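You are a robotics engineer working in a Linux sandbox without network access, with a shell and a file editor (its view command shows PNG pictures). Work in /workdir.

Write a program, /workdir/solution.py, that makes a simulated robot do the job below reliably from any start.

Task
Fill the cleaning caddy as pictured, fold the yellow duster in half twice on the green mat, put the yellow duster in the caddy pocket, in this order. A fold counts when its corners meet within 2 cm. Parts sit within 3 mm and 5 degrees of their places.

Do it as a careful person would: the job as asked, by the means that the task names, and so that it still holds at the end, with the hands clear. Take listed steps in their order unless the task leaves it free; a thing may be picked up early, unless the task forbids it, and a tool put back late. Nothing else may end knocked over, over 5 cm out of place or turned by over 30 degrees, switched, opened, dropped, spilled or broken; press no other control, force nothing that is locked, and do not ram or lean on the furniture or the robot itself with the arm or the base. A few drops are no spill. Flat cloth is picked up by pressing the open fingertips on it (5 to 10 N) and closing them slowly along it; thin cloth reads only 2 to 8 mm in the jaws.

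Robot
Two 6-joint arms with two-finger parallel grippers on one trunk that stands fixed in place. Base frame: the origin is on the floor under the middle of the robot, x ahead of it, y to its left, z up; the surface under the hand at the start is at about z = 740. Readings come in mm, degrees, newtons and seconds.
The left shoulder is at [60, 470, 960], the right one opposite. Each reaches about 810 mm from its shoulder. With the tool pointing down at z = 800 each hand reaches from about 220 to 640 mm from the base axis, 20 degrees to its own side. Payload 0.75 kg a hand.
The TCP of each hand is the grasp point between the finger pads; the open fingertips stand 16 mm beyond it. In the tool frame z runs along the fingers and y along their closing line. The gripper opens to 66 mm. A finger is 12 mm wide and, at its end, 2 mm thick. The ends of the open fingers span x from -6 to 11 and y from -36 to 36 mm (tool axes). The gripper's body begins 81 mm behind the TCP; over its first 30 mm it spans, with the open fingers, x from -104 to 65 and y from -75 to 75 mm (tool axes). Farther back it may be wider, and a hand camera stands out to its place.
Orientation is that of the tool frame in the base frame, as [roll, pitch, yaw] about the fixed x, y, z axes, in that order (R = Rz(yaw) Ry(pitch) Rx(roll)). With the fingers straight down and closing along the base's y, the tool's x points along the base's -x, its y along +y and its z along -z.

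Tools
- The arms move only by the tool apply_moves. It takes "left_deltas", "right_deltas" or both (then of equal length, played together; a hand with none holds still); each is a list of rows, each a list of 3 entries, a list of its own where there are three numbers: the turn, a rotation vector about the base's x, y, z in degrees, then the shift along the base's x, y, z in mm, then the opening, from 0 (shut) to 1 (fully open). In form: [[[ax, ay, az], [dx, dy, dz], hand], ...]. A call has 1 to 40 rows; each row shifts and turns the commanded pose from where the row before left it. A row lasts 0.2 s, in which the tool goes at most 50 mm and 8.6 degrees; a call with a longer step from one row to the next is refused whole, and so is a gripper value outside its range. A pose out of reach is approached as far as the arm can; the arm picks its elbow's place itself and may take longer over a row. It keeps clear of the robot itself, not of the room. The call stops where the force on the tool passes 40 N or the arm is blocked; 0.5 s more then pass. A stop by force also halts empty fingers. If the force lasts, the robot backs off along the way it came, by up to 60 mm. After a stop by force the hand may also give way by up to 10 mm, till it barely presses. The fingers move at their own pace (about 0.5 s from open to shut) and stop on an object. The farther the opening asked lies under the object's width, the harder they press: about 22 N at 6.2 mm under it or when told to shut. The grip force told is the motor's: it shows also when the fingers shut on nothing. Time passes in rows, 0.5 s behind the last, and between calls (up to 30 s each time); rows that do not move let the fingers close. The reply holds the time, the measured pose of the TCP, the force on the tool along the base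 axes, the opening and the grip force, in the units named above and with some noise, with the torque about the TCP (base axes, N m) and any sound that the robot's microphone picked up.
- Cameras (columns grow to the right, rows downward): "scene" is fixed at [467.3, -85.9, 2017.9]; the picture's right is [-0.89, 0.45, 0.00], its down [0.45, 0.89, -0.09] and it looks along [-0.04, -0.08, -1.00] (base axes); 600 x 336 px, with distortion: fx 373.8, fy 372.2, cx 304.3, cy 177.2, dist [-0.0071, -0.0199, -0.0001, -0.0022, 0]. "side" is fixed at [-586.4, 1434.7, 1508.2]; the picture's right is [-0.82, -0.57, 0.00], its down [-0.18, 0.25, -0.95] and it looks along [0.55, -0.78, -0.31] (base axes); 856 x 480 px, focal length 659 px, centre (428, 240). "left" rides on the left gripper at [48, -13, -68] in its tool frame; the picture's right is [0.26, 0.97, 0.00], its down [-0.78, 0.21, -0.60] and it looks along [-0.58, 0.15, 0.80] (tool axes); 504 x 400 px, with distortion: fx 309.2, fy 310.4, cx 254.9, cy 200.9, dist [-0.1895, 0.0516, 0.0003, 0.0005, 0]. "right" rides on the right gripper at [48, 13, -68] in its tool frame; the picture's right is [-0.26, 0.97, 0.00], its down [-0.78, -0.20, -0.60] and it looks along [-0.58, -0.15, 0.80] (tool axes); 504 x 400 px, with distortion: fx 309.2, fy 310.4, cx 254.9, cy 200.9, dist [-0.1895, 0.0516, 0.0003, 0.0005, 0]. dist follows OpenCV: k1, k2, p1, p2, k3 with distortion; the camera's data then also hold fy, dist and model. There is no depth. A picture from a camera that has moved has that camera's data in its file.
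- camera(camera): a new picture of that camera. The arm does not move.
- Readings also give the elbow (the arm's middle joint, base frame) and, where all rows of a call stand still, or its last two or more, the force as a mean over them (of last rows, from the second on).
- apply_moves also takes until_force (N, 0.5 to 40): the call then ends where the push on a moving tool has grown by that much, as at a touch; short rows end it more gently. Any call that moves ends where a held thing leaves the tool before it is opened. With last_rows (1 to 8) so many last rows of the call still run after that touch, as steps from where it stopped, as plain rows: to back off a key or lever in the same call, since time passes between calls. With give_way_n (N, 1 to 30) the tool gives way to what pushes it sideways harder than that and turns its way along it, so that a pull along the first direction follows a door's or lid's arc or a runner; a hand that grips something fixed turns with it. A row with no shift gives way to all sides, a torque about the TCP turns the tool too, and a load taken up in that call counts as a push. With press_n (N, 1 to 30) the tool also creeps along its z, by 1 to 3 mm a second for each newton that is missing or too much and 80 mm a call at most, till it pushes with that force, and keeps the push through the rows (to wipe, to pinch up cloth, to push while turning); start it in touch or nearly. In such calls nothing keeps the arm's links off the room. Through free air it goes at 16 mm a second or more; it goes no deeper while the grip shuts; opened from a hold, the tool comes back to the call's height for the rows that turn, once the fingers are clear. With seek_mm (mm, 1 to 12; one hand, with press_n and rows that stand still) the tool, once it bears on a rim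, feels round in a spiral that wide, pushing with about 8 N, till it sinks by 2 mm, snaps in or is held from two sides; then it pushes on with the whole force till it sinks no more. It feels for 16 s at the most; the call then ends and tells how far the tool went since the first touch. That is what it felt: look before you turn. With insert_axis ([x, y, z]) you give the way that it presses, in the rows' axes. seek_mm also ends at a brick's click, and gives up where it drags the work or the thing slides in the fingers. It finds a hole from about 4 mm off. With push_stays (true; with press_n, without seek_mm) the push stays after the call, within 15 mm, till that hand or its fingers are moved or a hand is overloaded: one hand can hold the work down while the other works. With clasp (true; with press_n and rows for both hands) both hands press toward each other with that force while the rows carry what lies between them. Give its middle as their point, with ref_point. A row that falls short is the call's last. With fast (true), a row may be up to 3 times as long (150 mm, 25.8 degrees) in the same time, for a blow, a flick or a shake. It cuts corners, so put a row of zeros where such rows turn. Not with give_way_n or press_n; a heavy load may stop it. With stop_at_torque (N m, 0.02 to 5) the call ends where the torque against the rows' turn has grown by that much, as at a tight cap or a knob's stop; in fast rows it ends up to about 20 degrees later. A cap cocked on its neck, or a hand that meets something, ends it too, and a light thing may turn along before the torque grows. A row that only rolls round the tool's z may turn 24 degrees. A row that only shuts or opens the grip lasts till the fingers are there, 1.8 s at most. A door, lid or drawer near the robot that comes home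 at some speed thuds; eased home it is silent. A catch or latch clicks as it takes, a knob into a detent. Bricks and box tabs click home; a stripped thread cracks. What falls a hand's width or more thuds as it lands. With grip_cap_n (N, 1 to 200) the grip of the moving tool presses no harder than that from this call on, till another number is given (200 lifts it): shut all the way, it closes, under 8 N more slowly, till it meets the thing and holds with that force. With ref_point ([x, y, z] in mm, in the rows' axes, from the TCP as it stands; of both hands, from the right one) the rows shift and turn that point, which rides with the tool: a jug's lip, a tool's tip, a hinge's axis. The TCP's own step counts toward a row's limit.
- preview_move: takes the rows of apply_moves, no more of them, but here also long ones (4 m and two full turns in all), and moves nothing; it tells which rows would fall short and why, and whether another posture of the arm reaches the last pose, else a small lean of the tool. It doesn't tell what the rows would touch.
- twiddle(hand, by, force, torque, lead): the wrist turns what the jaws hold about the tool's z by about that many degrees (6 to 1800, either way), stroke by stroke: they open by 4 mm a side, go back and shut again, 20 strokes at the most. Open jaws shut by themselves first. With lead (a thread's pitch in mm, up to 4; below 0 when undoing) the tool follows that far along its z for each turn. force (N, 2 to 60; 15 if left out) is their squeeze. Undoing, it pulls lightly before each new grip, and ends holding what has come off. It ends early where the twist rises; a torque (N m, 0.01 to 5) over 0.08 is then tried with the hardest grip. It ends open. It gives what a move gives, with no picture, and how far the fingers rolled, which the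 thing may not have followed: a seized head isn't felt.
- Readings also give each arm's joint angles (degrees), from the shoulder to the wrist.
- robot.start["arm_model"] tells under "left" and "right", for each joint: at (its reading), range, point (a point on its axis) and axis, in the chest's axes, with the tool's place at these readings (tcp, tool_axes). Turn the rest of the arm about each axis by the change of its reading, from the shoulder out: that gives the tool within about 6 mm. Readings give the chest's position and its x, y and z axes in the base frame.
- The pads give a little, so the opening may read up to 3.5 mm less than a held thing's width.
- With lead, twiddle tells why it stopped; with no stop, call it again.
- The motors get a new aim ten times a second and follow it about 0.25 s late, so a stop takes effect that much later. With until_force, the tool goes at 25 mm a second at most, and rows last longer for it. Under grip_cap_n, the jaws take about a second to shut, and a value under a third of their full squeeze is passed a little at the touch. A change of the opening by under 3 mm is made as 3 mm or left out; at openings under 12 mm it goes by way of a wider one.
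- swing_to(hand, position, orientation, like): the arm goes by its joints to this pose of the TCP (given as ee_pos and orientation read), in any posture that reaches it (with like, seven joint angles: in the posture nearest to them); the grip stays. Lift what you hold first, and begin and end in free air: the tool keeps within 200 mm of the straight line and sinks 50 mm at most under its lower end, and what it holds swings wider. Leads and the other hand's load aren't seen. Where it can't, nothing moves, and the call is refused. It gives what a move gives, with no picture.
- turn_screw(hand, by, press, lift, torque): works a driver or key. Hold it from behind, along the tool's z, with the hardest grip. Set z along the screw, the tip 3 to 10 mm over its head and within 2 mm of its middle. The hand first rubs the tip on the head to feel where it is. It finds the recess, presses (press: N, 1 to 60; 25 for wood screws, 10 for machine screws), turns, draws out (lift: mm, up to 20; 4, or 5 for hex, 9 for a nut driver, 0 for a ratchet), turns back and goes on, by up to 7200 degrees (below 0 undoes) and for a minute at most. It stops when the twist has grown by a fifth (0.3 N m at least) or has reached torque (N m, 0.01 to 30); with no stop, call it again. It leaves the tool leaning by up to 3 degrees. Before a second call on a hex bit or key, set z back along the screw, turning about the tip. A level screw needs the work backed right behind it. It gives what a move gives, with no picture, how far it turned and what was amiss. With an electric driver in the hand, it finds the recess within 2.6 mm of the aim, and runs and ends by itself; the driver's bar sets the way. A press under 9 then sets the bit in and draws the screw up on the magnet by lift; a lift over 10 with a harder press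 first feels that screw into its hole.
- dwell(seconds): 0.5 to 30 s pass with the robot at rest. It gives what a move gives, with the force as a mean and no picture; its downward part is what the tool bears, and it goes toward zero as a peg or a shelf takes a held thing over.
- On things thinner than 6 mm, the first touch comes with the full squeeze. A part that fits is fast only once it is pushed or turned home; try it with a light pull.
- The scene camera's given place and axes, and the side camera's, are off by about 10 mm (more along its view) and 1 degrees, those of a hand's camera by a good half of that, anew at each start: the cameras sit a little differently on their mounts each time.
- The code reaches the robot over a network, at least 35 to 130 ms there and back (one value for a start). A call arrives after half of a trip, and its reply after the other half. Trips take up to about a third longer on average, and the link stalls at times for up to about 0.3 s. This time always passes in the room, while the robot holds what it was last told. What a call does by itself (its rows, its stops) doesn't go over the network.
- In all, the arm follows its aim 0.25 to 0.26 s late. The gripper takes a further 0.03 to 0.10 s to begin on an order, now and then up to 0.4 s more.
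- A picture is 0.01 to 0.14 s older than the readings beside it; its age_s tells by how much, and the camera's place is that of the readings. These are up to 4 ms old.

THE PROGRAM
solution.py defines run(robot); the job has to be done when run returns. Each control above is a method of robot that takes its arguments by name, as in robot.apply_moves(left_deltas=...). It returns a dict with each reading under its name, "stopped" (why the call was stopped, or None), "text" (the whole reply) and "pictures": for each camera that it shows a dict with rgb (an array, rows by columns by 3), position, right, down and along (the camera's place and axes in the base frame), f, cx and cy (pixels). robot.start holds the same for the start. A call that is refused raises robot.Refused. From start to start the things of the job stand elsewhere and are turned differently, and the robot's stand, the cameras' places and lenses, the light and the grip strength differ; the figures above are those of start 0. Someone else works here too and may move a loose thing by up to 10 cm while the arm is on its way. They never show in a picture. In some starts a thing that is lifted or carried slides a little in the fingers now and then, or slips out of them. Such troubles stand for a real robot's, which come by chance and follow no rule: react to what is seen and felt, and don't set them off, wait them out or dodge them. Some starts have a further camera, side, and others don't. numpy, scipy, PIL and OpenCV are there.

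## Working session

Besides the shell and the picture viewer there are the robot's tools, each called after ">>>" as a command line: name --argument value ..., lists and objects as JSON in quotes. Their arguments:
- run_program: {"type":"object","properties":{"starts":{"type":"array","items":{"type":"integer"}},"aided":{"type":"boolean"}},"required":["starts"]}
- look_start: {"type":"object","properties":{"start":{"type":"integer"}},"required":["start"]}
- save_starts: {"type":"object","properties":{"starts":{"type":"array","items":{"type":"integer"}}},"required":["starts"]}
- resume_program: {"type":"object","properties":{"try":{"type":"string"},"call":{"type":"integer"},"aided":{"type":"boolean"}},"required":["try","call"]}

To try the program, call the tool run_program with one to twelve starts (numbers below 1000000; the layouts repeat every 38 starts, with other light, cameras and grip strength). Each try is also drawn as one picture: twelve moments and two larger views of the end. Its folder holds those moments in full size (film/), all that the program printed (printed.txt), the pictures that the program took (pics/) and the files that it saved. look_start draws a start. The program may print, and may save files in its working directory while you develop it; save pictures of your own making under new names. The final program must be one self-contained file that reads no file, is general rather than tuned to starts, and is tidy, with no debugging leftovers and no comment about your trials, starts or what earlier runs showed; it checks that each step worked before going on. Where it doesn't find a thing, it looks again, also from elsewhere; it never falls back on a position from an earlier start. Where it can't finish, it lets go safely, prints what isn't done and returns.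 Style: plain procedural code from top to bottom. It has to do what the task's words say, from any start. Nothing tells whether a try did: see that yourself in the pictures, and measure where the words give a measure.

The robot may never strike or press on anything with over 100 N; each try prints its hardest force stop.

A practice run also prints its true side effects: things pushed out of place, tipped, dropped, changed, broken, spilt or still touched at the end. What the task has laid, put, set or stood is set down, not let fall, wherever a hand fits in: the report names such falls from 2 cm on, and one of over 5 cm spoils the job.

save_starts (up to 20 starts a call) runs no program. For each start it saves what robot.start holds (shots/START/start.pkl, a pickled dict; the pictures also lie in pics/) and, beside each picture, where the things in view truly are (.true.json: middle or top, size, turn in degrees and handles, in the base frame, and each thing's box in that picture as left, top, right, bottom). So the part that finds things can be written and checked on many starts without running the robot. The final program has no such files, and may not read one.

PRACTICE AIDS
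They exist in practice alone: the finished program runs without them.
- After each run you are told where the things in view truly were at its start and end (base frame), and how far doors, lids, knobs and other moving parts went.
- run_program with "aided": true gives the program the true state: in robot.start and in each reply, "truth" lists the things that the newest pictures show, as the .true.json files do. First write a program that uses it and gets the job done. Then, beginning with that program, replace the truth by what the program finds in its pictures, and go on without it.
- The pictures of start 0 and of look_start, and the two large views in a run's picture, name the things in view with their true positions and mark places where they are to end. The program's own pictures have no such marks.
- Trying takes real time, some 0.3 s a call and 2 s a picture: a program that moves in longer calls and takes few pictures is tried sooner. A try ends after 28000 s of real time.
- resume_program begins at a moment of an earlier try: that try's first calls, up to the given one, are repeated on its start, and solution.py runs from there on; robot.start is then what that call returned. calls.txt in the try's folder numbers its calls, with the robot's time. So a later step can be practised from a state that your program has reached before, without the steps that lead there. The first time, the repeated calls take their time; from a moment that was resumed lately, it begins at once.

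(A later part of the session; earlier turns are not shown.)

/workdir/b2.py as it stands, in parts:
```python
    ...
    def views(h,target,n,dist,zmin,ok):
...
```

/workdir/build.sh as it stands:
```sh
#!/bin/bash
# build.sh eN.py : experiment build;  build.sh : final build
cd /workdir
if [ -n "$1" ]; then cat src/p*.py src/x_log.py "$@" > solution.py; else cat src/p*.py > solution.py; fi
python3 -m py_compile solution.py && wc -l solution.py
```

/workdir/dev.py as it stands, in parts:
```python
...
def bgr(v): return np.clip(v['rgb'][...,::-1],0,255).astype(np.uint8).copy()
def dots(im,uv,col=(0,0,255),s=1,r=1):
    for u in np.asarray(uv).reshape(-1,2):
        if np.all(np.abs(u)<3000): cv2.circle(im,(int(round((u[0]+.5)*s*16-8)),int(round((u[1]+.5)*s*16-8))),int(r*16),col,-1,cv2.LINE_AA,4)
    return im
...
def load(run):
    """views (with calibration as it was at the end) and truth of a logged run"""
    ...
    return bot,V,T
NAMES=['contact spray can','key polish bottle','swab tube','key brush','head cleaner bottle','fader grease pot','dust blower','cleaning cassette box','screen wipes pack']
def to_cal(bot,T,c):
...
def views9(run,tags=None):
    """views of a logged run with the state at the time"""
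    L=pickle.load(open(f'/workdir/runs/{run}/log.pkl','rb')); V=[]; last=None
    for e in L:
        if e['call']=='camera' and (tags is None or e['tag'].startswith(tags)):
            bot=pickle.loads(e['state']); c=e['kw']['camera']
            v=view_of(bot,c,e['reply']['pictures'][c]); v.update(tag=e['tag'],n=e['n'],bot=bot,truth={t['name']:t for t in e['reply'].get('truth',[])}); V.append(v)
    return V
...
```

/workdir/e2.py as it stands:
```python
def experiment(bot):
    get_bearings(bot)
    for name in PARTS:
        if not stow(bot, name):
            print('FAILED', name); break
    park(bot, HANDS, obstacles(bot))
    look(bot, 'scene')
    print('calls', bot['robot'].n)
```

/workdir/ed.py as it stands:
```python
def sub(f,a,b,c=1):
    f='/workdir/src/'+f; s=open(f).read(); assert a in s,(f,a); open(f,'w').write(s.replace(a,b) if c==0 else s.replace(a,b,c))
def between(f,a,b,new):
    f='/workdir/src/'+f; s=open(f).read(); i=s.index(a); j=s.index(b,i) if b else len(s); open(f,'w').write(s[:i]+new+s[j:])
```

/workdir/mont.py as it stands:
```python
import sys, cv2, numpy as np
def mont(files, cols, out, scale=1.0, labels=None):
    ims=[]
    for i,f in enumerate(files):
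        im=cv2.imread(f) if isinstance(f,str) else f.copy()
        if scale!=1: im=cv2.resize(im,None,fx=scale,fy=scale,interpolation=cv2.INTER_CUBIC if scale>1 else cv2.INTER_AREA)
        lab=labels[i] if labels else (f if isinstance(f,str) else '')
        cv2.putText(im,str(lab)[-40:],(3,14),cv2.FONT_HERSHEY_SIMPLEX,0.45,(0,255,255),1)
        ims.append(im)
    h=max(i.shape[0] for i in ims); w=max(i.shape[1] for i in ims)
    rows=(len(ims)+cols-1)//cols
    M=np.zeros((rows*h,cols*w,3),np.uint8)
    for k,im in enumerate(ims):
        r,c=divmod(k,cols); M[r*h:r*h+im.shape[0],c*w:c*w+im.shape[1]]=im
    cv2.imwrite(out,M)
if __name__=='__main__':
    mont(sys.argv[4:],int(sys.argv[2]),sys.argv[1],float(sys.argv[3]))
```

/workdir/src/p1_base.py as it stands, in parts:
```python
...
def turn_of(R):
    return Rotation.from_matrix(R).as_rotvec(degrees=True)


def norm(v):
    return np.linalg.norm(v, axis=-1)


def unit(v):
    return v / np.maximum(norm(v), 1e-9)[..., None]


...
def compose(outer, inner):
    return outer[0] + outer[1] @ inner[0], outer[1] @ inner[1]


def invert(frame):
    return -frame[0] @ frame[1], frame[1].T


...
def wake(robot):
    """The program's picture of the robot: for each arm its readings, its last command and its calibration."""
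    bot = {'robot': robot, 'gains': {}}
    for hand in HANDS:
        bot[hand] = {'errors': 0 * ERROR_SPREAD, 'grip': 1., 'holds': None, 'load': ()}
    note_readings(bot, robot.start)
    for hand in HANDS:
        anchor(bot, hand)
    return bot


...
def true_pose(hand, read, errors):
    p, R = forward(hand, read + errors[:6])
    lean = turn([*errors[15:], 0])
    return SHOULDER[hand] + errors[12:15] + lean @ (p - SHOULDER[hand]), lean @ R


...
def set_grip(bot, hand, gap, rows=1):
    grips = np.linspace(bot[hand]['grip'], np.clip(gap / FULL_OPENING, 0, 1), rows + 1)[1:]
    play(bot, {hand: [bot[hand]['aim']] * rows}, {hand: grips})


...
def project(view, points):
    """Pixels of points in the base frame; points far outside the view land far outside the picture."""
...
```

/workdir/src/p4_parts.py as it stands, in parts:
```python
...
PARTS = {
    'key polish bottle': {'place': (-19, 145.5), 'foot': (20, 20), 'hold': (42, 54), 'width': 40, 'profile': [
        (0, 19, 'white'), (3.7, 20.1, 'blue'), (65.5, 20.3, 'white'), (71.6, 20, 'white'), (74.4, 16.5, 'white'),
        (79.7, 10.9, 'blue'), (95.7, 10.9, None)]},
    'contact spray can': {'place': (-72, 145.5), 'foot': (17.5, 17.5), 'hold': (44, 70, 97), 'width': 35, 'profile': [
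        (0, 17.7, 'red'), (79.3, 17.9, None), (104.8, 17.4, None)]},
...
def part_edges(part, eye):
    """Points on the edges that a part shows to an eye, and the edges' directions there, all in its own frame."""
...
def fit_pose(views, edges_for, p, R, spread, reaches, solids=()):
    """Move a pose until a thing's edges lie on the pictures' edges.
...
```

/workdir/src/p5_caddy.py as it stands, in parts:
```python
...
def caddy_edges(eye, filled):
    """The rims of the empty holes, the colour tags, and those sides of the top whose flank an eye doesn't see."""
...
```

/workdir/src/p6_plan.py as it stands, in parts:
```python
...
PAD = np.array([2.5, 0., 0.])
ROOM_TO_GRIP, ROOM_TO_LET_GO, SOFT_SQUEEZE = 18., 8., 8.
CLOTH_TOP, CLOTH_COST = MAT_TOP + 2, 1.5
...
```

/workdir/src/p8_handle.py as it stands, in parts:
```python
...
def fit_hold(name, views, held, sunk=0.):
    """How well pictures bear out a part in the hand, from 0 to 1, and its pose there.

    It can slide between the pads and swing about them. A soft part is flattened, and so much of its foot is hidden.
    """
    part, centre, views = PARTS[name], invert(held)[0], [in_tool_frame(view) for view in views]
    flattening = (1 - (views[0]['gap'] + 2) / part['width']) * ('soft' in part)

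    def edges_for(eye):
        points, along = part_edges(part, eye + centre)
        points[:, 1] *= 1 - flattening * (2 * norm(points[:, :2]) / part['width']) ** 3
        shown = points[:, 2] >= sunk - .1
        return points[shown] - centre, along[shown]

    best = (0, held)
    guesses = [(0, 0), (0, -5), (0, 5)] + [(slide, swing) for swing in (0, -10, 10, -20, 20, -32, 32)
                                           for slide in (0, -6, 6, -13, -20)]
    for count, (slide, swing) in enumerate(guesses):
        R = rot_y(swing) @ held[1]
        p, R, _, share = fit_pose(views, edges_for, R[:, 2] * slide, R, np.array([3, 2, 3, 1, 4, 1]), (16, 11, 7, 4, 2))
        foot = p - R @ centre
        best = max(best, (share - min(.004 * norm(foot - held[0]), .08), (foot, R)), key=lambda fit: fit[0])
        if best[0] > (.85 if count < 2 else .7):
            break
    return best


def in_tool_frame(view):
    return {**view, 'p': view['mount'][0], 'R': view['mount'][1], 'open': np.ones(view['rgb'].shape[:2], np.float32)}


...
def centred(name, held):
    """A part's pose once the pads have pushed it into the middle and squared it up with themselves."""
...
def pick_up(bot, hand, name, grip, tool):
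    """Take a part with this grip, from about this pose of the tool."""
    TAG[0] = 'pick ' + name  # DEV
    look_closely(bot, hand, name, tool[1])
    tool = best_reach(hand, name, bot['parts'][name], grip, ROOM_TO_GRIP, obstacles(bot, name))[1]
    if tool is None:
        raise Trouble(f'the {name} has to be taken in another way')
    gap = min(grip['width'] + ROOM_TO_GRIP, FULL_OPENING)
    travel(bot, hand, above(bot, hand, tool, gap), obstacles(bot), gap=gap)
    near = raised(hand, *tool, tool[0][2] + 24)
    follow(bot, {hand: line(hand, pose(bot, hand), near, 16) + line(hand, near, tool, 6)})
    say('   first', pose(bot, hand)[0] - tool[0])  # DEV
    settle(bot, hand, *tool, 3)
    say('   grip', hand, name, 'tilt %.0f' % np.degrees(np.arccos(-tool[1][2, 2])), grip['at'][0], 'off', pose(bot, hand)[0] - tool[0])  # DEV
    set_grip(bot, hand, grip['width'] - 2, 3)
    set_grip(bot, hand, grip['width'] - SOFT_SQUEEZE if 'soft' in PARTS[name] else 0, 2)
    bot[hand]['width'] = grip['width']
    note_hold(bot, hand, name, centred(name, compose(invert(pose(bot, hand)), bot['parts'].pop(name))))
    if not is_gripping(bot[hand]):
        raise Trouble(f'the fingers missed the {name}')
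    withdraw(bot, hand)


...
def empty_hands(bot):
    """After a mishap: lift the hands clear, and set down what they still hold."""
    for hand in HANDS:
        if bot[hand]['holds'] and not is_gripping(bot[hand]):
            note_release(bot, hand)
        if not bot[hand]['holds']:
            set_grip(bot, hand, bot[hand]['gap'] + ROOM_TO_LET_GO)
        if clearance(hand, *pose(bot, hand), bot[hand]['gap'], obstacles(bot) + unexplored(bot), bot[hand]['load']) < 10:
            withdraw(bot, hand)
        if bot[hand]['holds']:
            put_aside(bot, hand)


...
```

```bash
cd /workdir && cut -c1-200 runs/014_start2/say.txt; ls runs/014_start2/pics | head; python3 -c "
from dev import *
V=views9('014_start2')
mont([bgr(v) for v in V],2,'v/a.png',1,None)
"
```

```text
[307 732s] 200 28.2 31.9 None 732.0 ([358.0, 399.0, 794.0], 1, 'caddy', [477.0, -413.0, 753.0])
[308 733s] 200 28.2 31.6 None 733.0 ([358.0, 399.0, 794.0], 1, 'caddy', [477.0, -413.0, 753.0])
[309 734s] 200 28.2 31.4 None 734.0 ([358.0, 399.0, 794.0], 1, 'caddy', [477.0, -413.0, 753.0])
[311 736s] open 40 40.3 1.8 None ([358.0, 399.0, 794.0], 0, 'caddy', [477.0, -413.0, 753.0])
[312 737s] open 46 46.2 0.1 None ([358.0, 400.0, 794.0], 0, 'caddy', [477.0, -413.0, 753.0])
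[313 738s] open 52 52.1 0.1 None ([358.0, 400.0, 794.0], 0, 'caddy', [477.0, -413.0, 753.0])
[314 739s] open 60 60.3 0.0 None ([358.0, 400.0, 794.0], 0, 'caddy', [477.0, -413.0, 753.0])
[316 743s] 12 37.2 6.3 None 742.9 ([358.0, 399.0, 794.0], 0, 'caddy', [477.0, -413.0, 753.0])
[317 744s] 12 34.1 8.3 None 744.0 ([358.0, 398.0, 794.0], 0, 'caddy', [477.0, -413.0, 753.0])
[318 745s] 12 33.2 9.6 None 745.2 ([358.0, 398.0, 794.0], 1, 'caddy', [477.0, -413.0, 753.0])
[320 747s] open 40 42.7 0.1 None ([358.0, 399.0, 794.0], 0, 'caddy', [477.0, -413.0, 753.0])
[321 749s] open 46 46.2 0.1 None ([358.0, 399.0, 794.0], 0, 'caddy', [477.0, -413.0, 753.0])
[322 750s] open 52 52.1 0.0 None ([358.0, 399.0, 794.0], 0, 'caddy', [477.0, -413.0, 753.0])
[323 751s] open 60 60.1 0.1 None ([358.0, 399.0, 794.0], 0, 'caddy', [477.0, -413.0, 753.0])
[325 755s] 8 36.7 6.3 None 755.0 ([358.0, 399.0, 794.0], 0, 'caddy', [477.0, -413.0, 753.0])
[326 756s] 8 36.3 5.3 None 756.0 ([359.0, 399.0, 794.0], 0, 'caddy', [477.0, -413.0, 753.0])
[327 757s] 8 36.3 4.9 None 757.0 ([359.0, 399.0, 794.0], 0, 'caddy', [477.0, -413.0, 753.0])
[329 759s] open 40 39.6 0.0 None ([358.0, 399.0, 794.0], 0, 'caddy', [477.0, -413.0, 753.0])
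[330 760s] open 46 46.0 0.0 None ([358.0, 399.0, 794.0], 0, 'caddy', [477.0, -413.0, 753.0])
[331 761s] open 52 51.9 0.1 None ([358.0, 399.0, 794.0], 0, 'caddy', [477.0, -413.0, 753.0])
[332 762s] open 60 59.8 0.0 None ([358.0, 399.0, 794.0], 0, 'caddy', [477.0, -413.0, 753.0])
[334 765s] 200 28.6 30.7 None 764.7 ([358.0, 399.0, 794.0], 0, 'caddy', [477.0, -413.0, 753.0])
[335 766s] 200 28.6 30.8 None 765.7 ([358.0, 399.0, 794.0], 0, 'caddy', [477.0, -413.0, 753.0])
[336 767s] 200 28.6 32.0 None 766.8 ([358.0, 399.0, 794.0], 0, 'caddy', [477.0, -413.0, 753.0])
[338 768s] open 40 40.0 2.2 None ([358.0, 399.0, 794.0], 0, 'caddy', [477.0, -413.0, 753.0])
[339 769s] open 46 46.2 0.1 None ([358.0, 399.0, 794.0], 0, 'caddy', [477.0, -413.0, 753.0])
[340 770s] open 52 52.1 0.0 None ([358.0, 399.0, 794.0], 0, 'caddy', [477.0, -413.0, 753.0])
[341 772s] open 60 60.1 0.1 None ([358.0, 399.0, 794.0], 0, 'caddy', [477.0, -413.0, 753.0])
355_left.json
355_left.png
364_left.json
364_left.png
373_left.json
373_left.png
383_left.json
383_left.png
```

View /workdir/v/a.png

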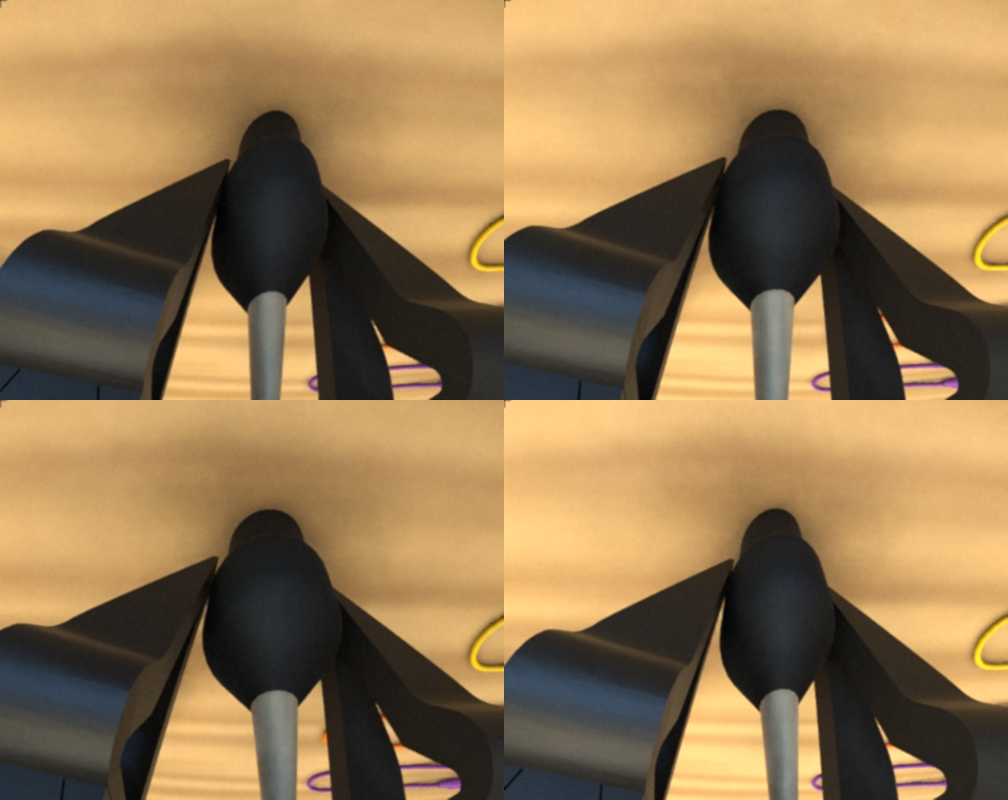

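```bash
cd /workdir && cat > t_bl.py <<'E'
from dev import *
V=views9('014_start2')
name='dust blower'; part=PARTS[name]
ims=[]
for v in V:
    bot=v['bot']; tool=true_pose('left',v['read'],bot['left']['errors'])
    held=centred(name,compose(invert(tool),bot['parts'][name]))
    w=in_tool_frame(v); centre=invert(held)[0]
    res=[]
    for sx in (1,1.05,1.1,1.15,1.2):
      for sy in np.arange(.6,1,.02):
        S=np.array([sx,sy,1])
        def edges_for(eye):
            pts,al=part_edges(part,(eye+centre)/S)
            return pts*S-centre,unit(al*S)
        p,R,n,share=fit_pose([w],edges_for,np.zeros(3),held[1],np.array([3,2,3,1,4,1]),(16,11,7,4,2))
        res.append((share,sx,sy,p,turn_of(R@held[1].T),R))
    res.sort(key=lambda r:-r[0])
    print(v['gap'],v['gap']/44)
    for r in res[:6]: print('  ',np.round(r[:3],2),r[3],r[4])
    _,sx,sy,p,_,R=res[0]; S=np.array([sx,sy,1])
    pts,al=edges_for((w['p']-p)@R)
    ims.append(dots(bgr(v),project(w,p+pts@R.T)))
mont(ims,2,'v/a.png',1,None)
E
python3 t_bl.py
```

```text
28.2 0.6409090909090909
   [0.9  1.15 0.72] [-4.89  1.07  3.44] [-1.58  1.73  0.24]
   [0.89 1.15 0.74] [-5.66  1.4   4.26] [-1.51  2.25 -0.06]
   [0.88 1.1  0.7 ] [-3.46  0.65  2.26] [-1.75  1.43  0.54]
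   [0.86 1.1  0.74] [-4.63  1.15  3.44] [-1.65  2.15  0.08]
   [0.86 1.15 0.76] [-6.31  1.64  4.98] [-1.4   2.75 -0.16]
   [0.85 1.05 0.72] [-2.91  0.65  1.92] [-1.9   1.57  0.25]
33.2 0.7545454545454546
   [0.94 1.15 0.86] [-6.1   1.55  4.52] [-1.28  2.07 -0.05]
   [0.9  1.05 0.84] [-3.55  0.94  2.39] [-1.66  1.58  0.18]
   [0.9  1.1  0.84] [-4.53  1.15  3.1 ] [-1.54  1.62  0.06]
   [0.9  1.1  0.86] [-5.1   1.36  3.74] [-1.44  2.04  0.03]
   [0.9  1.15 0.88] [-6.74  1.85  5.28] [-1.2   2.66 -0.13]
   [0.89 1.05 0.82] [-2.91  0.67  1.61] [-1.76  1.07  0.25]
36.3 0.825
   [0.96 1.1  0.92] [-5.13  1.78  3.67] [ 0.54  1.82 -0.16]
   [0.92 1.05 0.9 ] [-3.67  1.31  2.35] [ 0.33  1.4  -0.01]
   [0.92 1.1  0.9 ] [-4.54  1.5   2.92] [ 0.48  1.37 -0.15]
   [0.9  1.05 0.88] [-3.04  1.05  1.64] [0.26 0.98 0.02]
   [0.88 1.05 0.86] [-2.47  0.79  0.94] [0.18 0.57 0.01]
   [0.88 1.   0.88] [-2.09  0.8   0.96] [0.06 0.92 0.11]
28.6 0.65
   [0.93 1.   0.7 ] [-1.6   0.71  0.78] [ 0.2   0.84 -0.25]
   [0.91 1.05 0.7 ] [-2.59  0.98  1.55] [ 0.43  0.97 -0.48]
   [0.9  1.   0.72] [-2.24  1.01  1.54] [ 0.27  1.33 -0.25]
   [0.9  1.05 0.72] [-3.41  1.35  2.52] [ 0.53  1.59 -0.52]
   [0.89 1.   0.68] [-0.85  0.4  -0.07] [ 0.16  0.33 -0.14]
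   [0.87 1.05 0.74] [-4.08  1.65  3.27] [ 0.56  2.07 -0.47]
```

View /workdir/v/a.png

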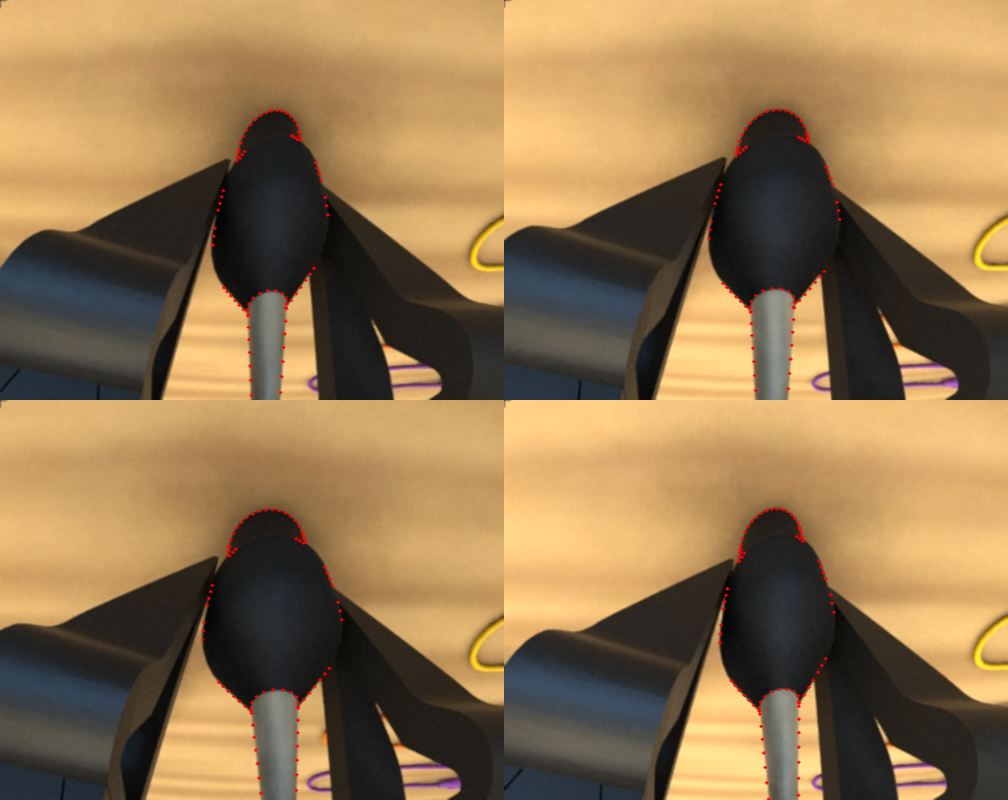

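```bash
cd /workdir && python3 - <<'E'
from ed import *
sub('p8_handle.py',"""    flattening = (1 - (views[0]['gap'] + 2) / part['width']) * ('soft' in part)

    def edges_for(eye):
        points, along = part_edges(part, eye + centre)
        points[:, 1] *= 1 - flattening * (2 * norm(points[:, :2]) / part['width']) ** 3
        shown = points[:, 2] >= sunk - .1
        return points[shown] - centre, along[shown]
""","""    scale = np.array([1, (views[0]['gap'] + 1.5) / part['width'] if 'soft' in part else 1, 1])

    def edges_for(eye):
        points, along = part_edges(part, (eye + centre) / scale)
        shown = points[:, 2] >= sunk - .1
        return points[shown] * scale - centre, unit(along[shown] * scale)
""")
sub('p8_handle.py',"""    set_grip(bot, hand, grip['width'] - 2, 3)
    set_grip(bot, hand, grip['width'] - SOFT_SQUEEZE if 'soft' in PARTS[name] else 0, 2)
    bot[hand]['width'] = grip['width']
""","""    bot[hand]['width'] = grip['width']
    set_grip(bot, hand, grip['width'], 3)
    set_grip(bot, hand, 0, 2)
""")
sub('p8_handle.py',"set_grip(bot, hand, bot[hand]['gap'] + ROOM_TO_LET_GO)","set_grip(bot, hand, max(bot[hand]['gap'], bot[hand]['width']) + ROOM_TO_LET_GO)")
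sub('p6_plan.py',"ROOM_TO_GRIP, ROOM_TO_LET_GO, SOFT_SQUEEZE = 18., 8., 8.","ROOM_TO_GRIP, ROOM_TO_LET_GO = 18., 8.")
sub('p1_base.py',"'holds': None, 'load': ()}","'holds': None, 'load': (), 'width': 0.}")
E
./build.sh e2.py
```

```text
1675 solution.py
```

>>> run_program --starts '[2,21,31,33]' --aided true

```text
start 2: the program ran to its end; ended at 1200 s after 501 calls; force stops 0; side effects: none; picture: runs/015_start2/film.png
truly, at the start (base frame, mm): cleaning caddy middle [476.0, -413.0, 753.0], turned 97.0 degrees; contact spray can middle [777.0, 230.0, 792.0], turned 134.0 degrees; key polish bottle middle [531.0, 404.0, 788.0], turned -45.0 degrees; swab tube middle [747.0, 389.0, 782.0], turned 0.0 degrees; key brush middle [536.0, 268.0, 786.0], turned 174.0 degrees; head cleaner bottle middle [593.0, 230.0, 775.0], turned -6.0 degrees; fader grease pot middle [611.0, 324.0, 763.0], turned 71.0 degrees; dust blower middle [357.0, 399.0, 794.0], turned 70.0 degrees; cleaning cassette box middle [460.0, 236.0, 773.0], turned -110.0 degrees; screen wipes pack middle [439.0, 324.0, 770.0], turned 158.0 degrees; yellow duster middle [511.0, -36.0, 743.0], its own corners [[354.0, 98.0, 743.0], [376.0, -182.0, 744.0], [659.0, -165.0, 743.0], [637.0, 115.0, 743.0]], 100% lying open; green mat top [510.0, -35.0, 742.0], turned -90.0 degrees; caddy pocket top [548.0, -403.0, 746.0], turned 97.0 degrees; yellow patch plug middle [393.0, 684.0, 745.0], turned -177.0 degrees; yellow patch plug middle [437.0, 684.0, 745.0], turned -176.0 degrees; yellow patch lead middle [415.0, 587.0, 742.0]
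truly, at the end (base frame, mm): cleaning caddy middle [476.0, -413.0, 753.0], turned 98.0 degrees; contact spray can middle [342.0, -504.0, 798.0], turned -8.0 degrees; key polish bottle middle [336.0, -452.0, 794.0], turned -37.0 degrees; swab tube middle [329.0, -402.0, 788.0], turned -21.0 degrees; key brush middle [323.0, -358.0, 792.0], turned 105.0 degrees; head cleaner bottle middle [398.0, -497.0, 781.0], turned -119.0 degrees; fader grease pot middle [392.0, -440.0, 769.0], turned -16.0 degrees; dust blower middle [381.0, -371.0, 800.0], turned 124.0 degrees; cleaning cassette box middle [405.0, -15.0, 750.0], turned 90.0 degrees; screen wipes pack middle [429.0, -360.0, 776.0], turned 98.0 degrees; yellow duster middle [511.0, -35.0, 743.0], its own corners [[354.0, 98.0, 743.0], [375.0, -180.0, 744.0], [658.0, -165.0, 743.0], [637.0, 116.0, 743.0]], 100% lying open; green mat top [510.0, -35.0, 742.0], turned -90.0 degrees; caddy pocket top [549.0, -404.0, 746.0], turned 98.0 degrees; yellow patch plug middle [393.0, 684.0, 745.0], turned -177.0 degrees; yellow patch lead middle [415.0, 587.0, 742.0]; yellow patch plug middle [437.0, 684.0, 745.0], turned -176.0 degrees
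the cleaning cassette box does not go into its hole; trying again
the cleaning cassette box is not where it was; trying again
there is no way to take the cleaning cassette box; trying again
there is no way to take the cleaning cassette box; trying again
there is no way to take the cleaning cassette box; trying again
there is no way to take the cleaning cassette box; trying again
there is no way to take the cleaning cassette box; trying again
there is no way to take the cleaning cassette box; trying again
there is no way to take the cleaning cassette box; trying again
there is no way to take the cleaning cassette box; trying again
there is no way to take the cleaning cassette box; trying again
FAILED cleaning cassette box
calls 501

start 21: the program ran to its end; ended at 861 s after 325 calls; force stops 0; side effects: none; picture: runs/015_start21/film.png
truly, at the start (base frame, mm): cleaning caddy middle [486.0, -427.0, 753.0], turned -94.0 degrees; contact spray can middle [410.0, 150.0, 792.0], turned 178.0 degrees; key polish bottle middle [485.0, 193.0, 788.0], turned -97.0 degrees; swab tube middle [319.0, 159.0, 782.0], turned -90.0 degrees; key brush middle [543.0, 143.0, 786.0], turned -118.0 degrees; head cleaner bottle middle [592.0, 263.0, 775.0], turned 72.0 degrees; fader grease pot middle [524.0, 309.0, 763.0], turned -44.0 degrees; dust blower middle [610.0, 194.0, 794.0], turned 91.0 degrees; cleaning cassette box middle [434.0, 292.0, 773.0], turned -50.0 degrees; screen wipes pack middle [748.0, 195.0, 770.0], turned -109.0 degrees; yellow duster middle [475.0, -102.0, 743.0], its own corners [[311.0, 23.0, 743.0], [348.0, -256.0, 744.0], [630.0, -223.0, 743.0], [593.0, 56.0, 743.0]], 100% lying open; green mat top [460.0, -85.0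, 742.0], turned -90.0 degrees; caddy pocket top [413.0, -422.0, 746.0], turned -94.0 degrees; yellow patch plug middle [343.0, 634.0, 745.0], turned -177.0 degrees; yellow patch plug middle [387.0, 634.0, 745.0], turned -176.0 degrees; orange patch plug middle [433.0, 559.0, 745.0], turned -177.0 degrees
truly, at the end (base frame, mm): cleaning caddy middle [487.0, -427.0, 753.0], turned -94.0 degrees; contact spray can middle [637.0, -366.0, 798.0], turned 54.0 degrees; key polish bottle middle [635.0, -418.0, 794.0], turned 169.0 degrees; swab tube middle [630.0, -469.0, 788.0], turned -78.0 degrees; key brush middle [628.0, -514.0, 792.0], turned 148.0 degrees; head cleaner bottle middle [581.0, -360.0, 781.0], turned -22.0 degrees; fader grease pot middle [575.0, -418.0, 769.0], turned -138.0 degrees; dust blower middle [572.0, -490.0, 800.0], turned -3.0 degrees; cleaning cassette box middle [434.0, 292.0, 773.0], turned -50.0 degrees; screen wipes pack middle [748.0, 195.0, 770.0], turned -109.0 degrees; yellow duster middle [475.0, -102.0, 743.0], its own corners [[311.0, 23.0, 743.0], [348.0, -256.0, 744.0], [630.0, -223.0, 743.0], [593.0, 56.0, 743.0]], 100% lying open; green mat top [460.0, -85.0, 742.0], turned -90.0 degrees; caddy pocket top [414.0, -422.0, 746.0], turned -94.0 degrees; yellow patch plug middle [343.0, 634.0, 745.0], turned -177.0 degrees; yellow patch plug middle [387.0, 634.0, 745.0], turned -176.0 degrees; yellow patch lead middle [365.0, 537.0, 742.0]
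there is no way to take the screen wipes pack; trying again
there is no way to take the screen wipes pack; trying again
there is no way to take the screen wipes pack; trying again
there is no way to take the screen wipes pack; trying again
there is no way to take the screen wipes pack; trying again
there is no way to take the screen wipes pack; trying again
there is no way to take the screen wipes pack; trying again
there is no way to take the screen wipes pack; trying again
there is no way to take the screen wipes pack; trying again
there is no way to take the screen wipes pack; trying again
there is no way to take the screen wipes pack; trying again
there is no way to take the screen wipes pack; trying again
FAILED screen wipes pack
calls 325

start 31: the program ran to its end; ended at 1526 s after 682 calls; force stops 0; side effects: none; picture: runs/015_start31/film.png
truly, at the start (base frame, mm): cleaning caddy middle [511.0, -458.0, 753.0], turned 96.0 degrees; contact spray can middle [779.0, 224.0, 792.0], turned 89.0 degrees; key polish bottle middle [489.0, 215.0, 788.0], turned 144.0 degrees; swab tube middle [568.0, 187.0, 782.0], turned -85.0 degrees; key brush middle [575.0, 259.0, 786.0], turned -2.0 degrees; head cleaner bottle middle [391.0, 282.0, 775.0], turned 164.0 degrees; fader grease pot middle [303.0, 208.0, 763.0], turned 132.0 degrees; dust blower middle [703.0, 348.0, 794.0], turned -127.0 degrees; cleaning cassette box middle [464.0, 359.0, 773.0], turned -106.0 degrees; screen wipes pack middle [409.0, 194.0, 770.0], turned -88.0 degrees; yellow duster middle [444.0, -20.0, 743.0], its own corners [[287.0, 114.0, 743.0], [309.0, -166.0, 744.0], [592.0, -149.0, 743.0], [570.0, 131.0, 743.0]], 100% lying open; green mat top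 [460.0, -35.0, 742.0], turned -90.0 degrees; caddy pocket top [584.0, -451.0, 746.0], turned 96.0 degrees; yellow patch plug middle [343.0, 684.0, 745.0], turned -177.0 degrees; yellow patch plug middle [387.0, 684.0, 745.0], turned -176.0 degrees; yellow patch lead middle [365.0, 587.0, 742.0]
truly, at the end (base frame, mm): cleaning caddy middle [512.0, -459.0, 753.0], turned 96.0 degrees; contact spray can middle [376.0, -546.0, 798.0], turned -26.0 degrees; key polish bottle middle [370.0, -493.0, 794.0], turned 45.0 degrees; swab tube middle [364.0, -443.0, 788.0], turned -77.0 degrees; key brush middle [359.0, -399.0, 792.0], turned -104.0 degrees; head cleaner bottle middle [430.0, -541.0, 781.0], turned 35.0 degrees; fader grease pot middle [426.0, -483.0, 769.0], turned 62.0 degrees; dust blower middle [417.0, -413.0, 800.0], turned 135.0 degrees; cleaning cassette box middle [477.0, -502.0, 779.0], turned 97.0 degrees; screen wipes pack middle [466.0, -402.0, 776.0], turned 96.0 degrees; yellow duster middle [445.0, -21.0, 743.0], its own corners [[286.0, 110.0, 743.0], [312.0, -166.0, 744.0], [594.0, -148.0, 743.0], [569.0, 132.0, 743.0]], 100% lying open; green mat top [460.0, -35.0, 742.0], turned -90.0 degrees; caddy pocket top [585.0, -451.0, 746.0], turned 96.0 degrees; yellow patch lead middle [365.0, 587.0, 742.0]; orange patch plug middle [433.0, 609.0, 745.0], turned -177.0 degrees; orange patch plug middle [477.0, 609.0, 745.0], turned -176.0 degrees
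the contact spray can has to be taken in another way; trying again
the dust blower is not where it was; trying again
the cleaning cassette box does not go into its hole; trying again
the cleaning cassette box does not go into its hole; trying again
the cleaning cassette box does not go into its hole; trying again
calls 682

start 33: the program ran to its end; ended at 2313 s after 972 calls; force stops 0; side effects: care tape is still touched; picture: runs/015_start33/film.png
truly, at the start (base frame, mm): cleaning caddy middle [515.0, -527.0, 753.0], turned 80.0 degrees; contact spray can middle [741.0, 209.0, 792.0], turned -140.0 degrees; key polish bottle middle [474.0, 91.0, 788.0], turned -123.0 degrees; swab tube middle [673.0, 172.0, 782.0], turned 92.0 degrees; key brush middle [567.0, 203.0, 786.0], turned 17.0 degrees; head cleaner bottle middle [380.0, 232.0, 775.0], turned 105.0 degrees; fader grease pot middle [749.0, 330.0, 763.0], turned 89.0 degrees; dust blower middle [374.0, 106.0, 794.0], turned -36.0 degrees; cleaning cassette box middle [488.0, 186.0, 773.0], turned -57.0 degrees; screen wipes pack middle [655.0, 98.0, 770.0], turned -92.0 degrees; yellow duster middle [515.0, -152.0, 743.0], its own corners [[358.0, -18.0, 743.0], [380.0, -298.0, 744.0], [663.0, -281.0, 743.0], [641.0, -1.0, 743.0]], 100% lying open; green mat top [510.0, -135.0, 742.0], turned -90.0 degrees; caddy pocket top [588.0, -539.0, 746.0], turned 80.0 degrees; yellow patch plug middle [393.0, 584.0, 745.0], turned -177.0 degrees; yellow patch plug middle [437.0, 584.0, 745.0], turned -176.0 degrees; modular synth middle [540.0, 755.0, 772.0], turned -90.0 degrees
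truly, at the end (base frame, mm): cleaning caddy middle [504.0, -524.0, 753.0], turned 81.0 degrees; contact spray can middle [349.0, -572.0, 798.0], turned 105.0 degrees; key polish bottle middle [357.0, -519.0, 794.0], turned 61.0 degrees; swab tube middle [366.0, -470.0, 788.0], turned 94.0 degrees; key brush middle [373.0, -426.0, 792.0], turned -69.0 degrees; head cleaner bottle middle [404.0, -582.0, 781.0], turned -9.0 degrees; fader grease pot middle [415.0, -527.0, 769.0], turned -98.0 degrees; dust blower middle [425.0, -455.0, 800.0], turned 29.0 degrees; cleaning cassette box middle [282.0, -619.0, 988.0], turned 146.0 degrees; screen wipes pack middle [517.0, -469.0, 766.0], turned 165.0 degrees; yellow duster middle [515.0, -152.0, 743.0], its own corners [[358.0, -19.0, 743.0], [380.0, -298.0, 744.0], [663.0, -281.0, 743.0], [641.0, -1.0, 743.0]], 100% lying open; green mat top [510.0, -135.0, 742.0], turned -90.0 degrees; caddy pocket top [576.0, -536.0, 746.0], turned 81.0 degrees; yellow patch plug middle [393.0, 584.0, 745.0], turned -177.0 degrees; yellow patch plug middle [437.0, 584.0, 745.0], turned -176.0 degrees; yellow patch lead middle [415.0, 487.0, 742.0]
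stopped in row 4 (left hand): the held thing left the tool; the commanded pose is now the measured one; trying again
the screen wipes pack does not go into its hole; trying again
the screen wipes pack is not where it was; trying again
the cleaning cassette box does not go into its hole; trying again
an arm fell short of its goal; trying again
the cleaning cassette box does not go into its hole; trying again
the cleaning cassette box is not in its hole; trying again
the cleaning cassette box does not go into its hole; trying again
the cleaning cassette box does not go into its hole; trying again
the cleaning cassette box cannot be put there as it is held; trying again
the cleaning cassette box is not where it was; trying again
the cleaning cassette box is not in its hole; trying again
stopped in row 3 (right hand): the held thing left the tool; the commanded pose is now the measured one; trying again
FAILED cleaning cassette box
calls 972
```

```bash
cd /workdir && for s in 2; do awk '/== dust blower/{f=1} f' runs/015_start$s/say.txt | cut -c1-200 | head -110; done
```

```text
[299 717s] == dust blower
[302 729s]    pin dust blower [351.3 398.7 740.1] n 78 share 0.92 score 0.62 TRUTH [-1.7 -0.1] tilt 0
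[304 733s]    first [-1.   1.3  1.9]
[304 733s]    grip left dust blower tilt 0 [ 2.5  0.  42. ] off [-1.   1.3  1.9]
[309 743s]    held dust blower gap 28.6 [ 0.8 -0.2 -0.2] [ 0.4  0.4 -0.2] share 0.86
[311 744s]    held dust blower gap 28.6 [ 0.  -0.  -0.1] [-0.  -0.1 -0.2] share 0.87
[312 746s]    set [350.4 128.7 742. ] off [-1.4  2.2  0.5] [-1.2  0.3  6.3]
[317 764s]    pin dust blower [351.9 132.3 742.2] n 103 share 0.97 score 0.56 TRUTH [1.2 1.4] tilt 0
[319 768s]    first [ 0.7 -0.  -1.8]
[319 768s]    grip right dust blower tilt 30 [ 2.2  0.  49.2] off [ 0.7 -0.  -1.8]
[324 780s]    held dust blower gap 28.4 [ 1.2 -0.9 -0.5] [ 0.9 -0.8 -0.9] share 0.85
[324 780s]    caddy [ 1.2  0.6 -0.3] n 38 share 0.97
[326 782s]    held dust blower gap 28.4 [-0.1 -0.  -0.1] [-0.1 -0.5 -0.4] share 0.85
[326 782s]    caddy [-0.1 -0.2  0. ] n 60 share 0.95
[331 789s]    IN [0. 0.] [ 2.3  1.1 -1. ] [ 0.9 -0.3 -0.8  2.4] [2.2 0.1 0.9 1.6] [-0.6 -0.2 -0.8  1.4] [ 0.3  0.  -1.1  0.8]
[332 790s]    down [ 2.  -0.3  0.4] [-5.4 -1.5  9.3]
[333 790s]    held dust blower gap 28.4 [ 0.1 -0.1 -0.1] [ 0.1 -0.3  0. ] share 0.87
[333 790s]    seated? [ 2.6 -0.3  0.5] tilt 0.5
[335 795s]    END dust blower ([381.0, -370.0, 800.0], 0, 'caddy', [476.0, -413.0, 753.0])
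[336 795s]    check dust blower n 43 share 0.98
[336 795s]    seated? [0.8 0.  0.1] tilt 0.3
[336 795s] == screen wipes pack
[339 818s]    pin screen wipes pack [433.  323.2 740. ] n 121 share 0.87 score 0.60 TRUTH [-2.  -0.7] tilt 0
[341 822s]    first [-1.7  1.2  2.1]
[341 822s]    grip left screen wipes pack tilt 1 [ 2.5  0.  40. ] off [-1.7  1.2  2.1]
[346 832s]    held screen wipes pack gap 18.7 [ -0.6  -0.1 -10. ] [-3.9 -5.6 -1.7] share 0.53
[348 835s]    held screen wipes pack gap 18.7 [ 0.8  0.4 -0.2] [-0.5  1.6 -0.5] share 0.62
[349 841s]    set [398.4  44.7 744. ] off [-0.8  3.  12.2] [-6.   5.8 17.6]
[354 860s]    pin screen wipes pack [398.5  48.6 743.8] n 121 share 0.93 score 0.34 TRUTH [ 0.2 -0.5] tilt 1
[356 863s]    first [-0.5 -1.4 -1.4]
[356 863s]    grip right screen wipes pack tilt 20 [ 2.3  0.  52.9] off [-0.5 -1.4 -1.4]
[361 875s]    held screen wipes pack gap 18.5 [ 0.1 -0.   7.3] [ 0.6  0.1 -0.5] share 0.62
[361 875s]    caddy [-0.8  0.4  0.2] n 38 share 0.92
[363 879s]    held screen wipes pack gap 18.5 [-0.1  0.1 -0.8] [ 0.1 -0.5 -0.5] share 0.69
[363 879s]    caddy [0.1 0.4 0. ] n 24 share 1.00
[366 887s]    STUCK [0. 0.] [-0.3  1.1 -2.4] [ 0.4  1.2 -0.4  3.7] [-0.5 -1.2  1.8  8.8]
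[369 899s]    held screen wipes pack gap 18.5 [-0.5 -0.6  2.3] [0.  0.4 1.3] share 0.70
[369 899s]    caddy [ 0.8 -0.6  0. ] n 39 share 0.97
[371 902s]    held screen wipes pack gap 18.5 [ 0.2  0.4 -0.2] [-0.3  0.   0.1] share 0.73
[371 902s]    caddy [-0.3 -0.1 -0.1] n 29 share 1.00
[376 911s]    IN [-0.  0.] [ 0.1 -0.4 -1.6] [ 1.  -0.4 -1.3  2.1] [-1.4  2.5 -1.5  0.7] [-0.1  1.3 -2.  -3.9] [ 0.9  0.6 -1.1 -3.4]
[377 912s]    down [ 0.7  0.6 -1.3] [-0.4  0.1  5.2]
[378 912s]    held screen wipes pack gap 18.5 [ 2.8  1.2 -2.9] [-0.2  1.2  0.5] share 0.76
[378 912s]    seated? [ 0.1 -3.1  0.6] tilt 1.1
[380 917s]    END screen wipes pack ([429.0, -360.0, 776.0], 0, 'caddy', [476.0, -413.0, 753.0])
[381 917s]    check screen wipes pack n 81 share 0.95
[381 917s]    seated? [ 1.   0.  -1.3] tilt 0.1
[381 917s] == cleaning cassette box
[384 932s]    pin cleaning cassette box [454.9 235.6 740.1] n 170 share 0.85 score 0.59 TRUTH [-0.9  0.2] tilt 0
[386 936s]    first [-2.6  1.   3. ]
[389 938s]    grip left cleaning cassette box tilt 10 [ 2.5  0.  42.4] off [-1.1  0.9  1. ]
[394 946s]    held cleaning cassette box gap 12.8 [-0.6  0.1  0.3] [ 0.1 -0.3  0.3] share 0.60
[396 950s]    held cleaning cassette box gap 12.8 [-0.1 -0.  -0.1] [ 0.  -0.1  0.1] share 0.58
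[397 956s]    set [434.4  -3.3 744. ] off [-2.6  3.8 -0.9] [-8.   9.1  3.3]
[402 973s]    pin cleaning cassette box [431.7   1.9 743.8] n 170 share 0.92 score 0.70 TRUTH [ 0.2 -0.9] tilt 0
[404 977s]    first [-0.7  0.1 -1. ]
[404 977s]    grip right cleaning cassette box tilt 10 [ 2.5  0.  58.4] off [-0.7  0.1 -1. ]
[409 990s]    held cleaning cassette box gap 12.5 [ 5.4 -0.1  5.5] [1.7 4.5 1. ] share 0.71
[409 990s]    caddy [-0.7  0.4 -0. ] n 30 share 1.00
[411 993s]    held cleaning cassette box gap 12.5 [ 0.1 -0.1 -0.2] [ 0.1  0.1 -0. ] share 0.74
[411 993s]    caddy [-0.2  0.5  0.2] n 25 share 1.00
[413 996s]    STUCK [0. 0.] [-1.6  1.  -2.5] [0.6 1.2 2.1 9. ]
[416 1007s]    held cleaning cassette box gap 12.5 [-0.3 -0.  -0.7] [ 0.2 -0.9 -0.5] share 0.72
[416 1007s]    caddy [ 0.9 -1.  -0.2] n 33 share 0.94
[418 1010s]    held cleaning cassette box gap 12.5 [ 4.6  0.1 -1.7] [ 0.  -1.4 -0.3] share 0.76
[418 1010s]    caddy [-0.2  0.2  0.1] n 20 share 0.95
[420 1014s]    STUCK [-0.  0.] [ 1.1 -0.6 -0.7] [ 2.4 -1.4  4.2 16.9]
[423 1025s]    held cleaning cassette box gap 12.5 [-2.1 -0.   3.1] [-0.1 -0.4  0.4] share 0.71
[423 1025s]    caddy [-0.6  0.6 -0. ] n 32 share 1.00
[425 1028s]    held cleaning cassette box gap 12.5 [ 0.   0.1 -0.1] [-0.1 -0.  -0. ] share 0.74
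[425 1028s]    caddy [-0.1  0.2  0.2] n 25 share 1.00
[427 1031s]    STUCK [ 0.1 -1.5] [-1.9  0.2 -1.2] [ 0.7  1.4  3.3 14.2]
[430 1035s]    held cleaning cassette box gap 12.5 [-2.  -0.5  1.6] [ 0.2 -2.5 -0.1] share 0.73
[430 1035s]    caddy [-0.1 -0.1  0.2] n 37 share 0.97
[432 1038s]    held cleaning cassette box gap 12.5 [ 0.7 -0.  -0.4] [ 0.1 -0.6 -0.1] share 0.74
[432 1038s]    caddy [0.3 0.  0. ] n 26 share 1.00
[434 1041s]    STUCK [0.9 1.2] [-1.2 -0.6 -1.3] [0.2 1.6 2.4 9.7]
[437 1045s]    held cleaning cassette box gap 12.8 [-5.6 -0.4  2.6] [-0.1 -1.6  1. ] share 0.73
[437 1045s]    caddy [-0.  -0.1  0. ] n 32 share 0.97
[439 1049s] caddy score 0.84 [ 468.5 -412.5  765.9] TRUTH [-2.6  0.8] tilt 0
[441 1055s]    held cleaning cassette box gap 12.8 [ 1.2  0.4 -1.2] [-0.1 -0.2 -0.6] share 0.71
[441 1055s]    caddy [-2.1  0.6  0. ] n 34 share 0.68
[441 1055s]    caddy [-2.1  0.6  0. ] n 35 share 0.66
[443 1058s]    held cleaning cassette box gap 12.5 [ 1.6  0.1 -1. ] [ 0.1 -1.  -0.2] share 0.71
[443 1058s]    caddy [-0.2 -0.4 -0. ] n 23 share 0.74
[445 1062s]    STUCK [ 1.2 -0.9] [-0.4 -0.3  0.8] [ 0.6  2.6  4.5 14.4]
[448 1066s]    held cleaning cassette box gap 12.8 [-2.4  0.1  0.1] [-0.  -4.3 -0.1] share 0.73
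[448 1066s]    caddy [ 0.1 -0.1 -0. ] n 31 share 0.68
[448 1066s]    caddy [-5.3  0.8  0.1] n 29 share 0.79
[450 1069s]    held cleaning cassette box gap 12.8 [ 0.3 -0.  -0.1] [ 0. -0.  0.] share 0.74
[450 1069s]    caddy [ 1.  -0.3 -0.2] n 20 share 0.70
[452 1074s]    STUCK [-0.3  1.5] [-0.3 -0.3  2. ] [ 3.1  2.4  5.1 11.4]
[455 1078s]    held cleaning cassette box gap 12.8 [2.6 0.  2.3] [-0.4  0.6  1.2] share 0.70
[455 1078s]    caddy [ 1.3  0.8 -0.1] n 31 share 0.77
[455 1078s]    caddy [2.2 0.5 0.1] n 33 share 0.82
[457 1081s]    held cleaning cassette box gap 12.8 [-0.6  0.  -0.3] [ 0.1 -1.2 -0.2] share 0.70
[457 1081s]    caddy [-0.2 -0.   0.1] n 23 share 0.65
[459 1084s]    STUCK [-0.8 -1.3] [-0.8 -0.  -1.5] [1.4 0.2 3.6 9.7]
[460 1086s] TROUBLE the cleaning cassette box does not go into its hole
[464 1096s]    held cleaning cassette box gap 12.5 [10.4  0.   1.3] [-0.4  8.5  1.7] share 0.75
[466 1104s]    held cleaning cassette box gap 12.5 [-13.1   0.4  -3.1] [  0.6 -10.2  -3.3] share 0.70
[468 1112s]    held cleaning cassette box gap 12.5 [-1.2 -0.3  0.8] [0.  1.1 0.4] share 0.72
[470 1114s]    held cleaning cassette box gap 12.5 [ 0.   0.1 -0.1] [-0.  -0.  -0.1] share 0.72
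[471 1118s]    set [434.4  -3.3 744. ] off [ 8.4 -2.8  5.7] [ 7.   5.2 12.9]
[475 1130s]    pin cleaning cassette box [435.    4.  744.1] n 170 share 0.22 score -0.12 TRUTH [33.8 19.1] tilt 89
[475 1130s]    pin cleaning cassette box [421.2 -61.  744. ] n 56 share 0.52 score 0.41 TRUTH [ 20.7 -45.7] tilt 89
[475 1130s] TROUBLE the cleaning cassette box is not where it was
[483 1151s]    pin cleaning cassette box [433.3 -15.7 750.2] n 279 share 0.86 score 0.64 TRUTH [-0.1 -0.4] tilt 89
[483 1151s] TROUBLE there is no way to take the cleaning cassette box
[485 1158s] TROUBLE there is no way to take the cleaning cassette box
```

```bash
cd /workdir && cat > t_bx.py <<'E'
from dev import *
run=sys.argv[1]; ns=[int(x) for x in sys.argv[2:]]
L=pickle.load(open(f'runs/{run}/log.pkl','rb')); S={e['n']:e for e in L}
V=[v for v in views9(run) if v['n'] in ns]
ims=[]
for v in V:
    b=pickle.loads(S[v['n']+1]['state']); h=v['camera']; arm=b[h]; name=arm['holds']
    w=in_tool_frame(v); p,R=arm['held']
    pts,al=part_edges(PARTS[name],(w['p']-p)@R)
    im=dots(bgr(v),project(w,p+pts@R.T))
    if h=='right':
        pts,al=caddy_edges((v['p']-b['caddy'][0])@b['caddy'][1],b['filled'])
        dots(im,project(v,b['caddy'][0]+pts@b['caddy'][1].T),(255,255,0))
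    ims.append(im)
    print(v['n'],name,v['truth'].get(name))
mont(ims,3 if len(ims)>4 else 2,'v/a.png',1,[str(v['n']) for v in V])
E
python3 t_bx.py 015_start2 346 361 363 394 409 411 | cut -c1-330
```

```text
346 screen wipes pack {'name': 'screen wipes pack', 'centre': [400.0, 46.0, 807.0], 'size': [50.0, 20.0, 60.0], 'yaw': 90.0, 'tilt': 2, 'foot_top_z': [776.0, 838.0]}
361 screen wipes pack {'name': 'screen wipes pack', 'centre': [428.0, -362.0, 862.0], 'size': [50.0, 20.0, 60.0], 'yaw': -82.0, 'tilt': 0, 'foot_top_z': [832.0, 892.0]}
363 screen wipes pack {'name': 'screen wipes pack', 'centre': [429.0, -360.0, 809.0], 'size': [50.0, 20.0, 60.0], 'yaw': -83.0, 'tilt': 0, 'foot_top_z': [778.0, 839.0]}
394 cleaning cassette box {'name': 'cleaning cassette box', 'centre': [436.0, 0.0, 812.0], 'size': [102.0, 14.0, 66.0], 'yaw': -90.0, 'tilt': 1, 'foot_top_z': [779.0, 846.0]}
409 cleaning cassette box {'name': 'cleaning cassette box', 'centre': [444.0, -460.0, 846.0], 'size': [102.0, 14.0, 66.0], 'yaw': 98.0, 'tilt': 1, 'foot_top_z': [812.0, 879.0]}
411 cleaning cassette box {'name': 'cleaning cassette box', 'centre': [443.0, -462.0, 806.0], 'size': [102.0, 14.0, 66.0], 'yaw': 99.0, 'tilt': 4, 'foot_top_z': [769.0, 843.0]}
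```

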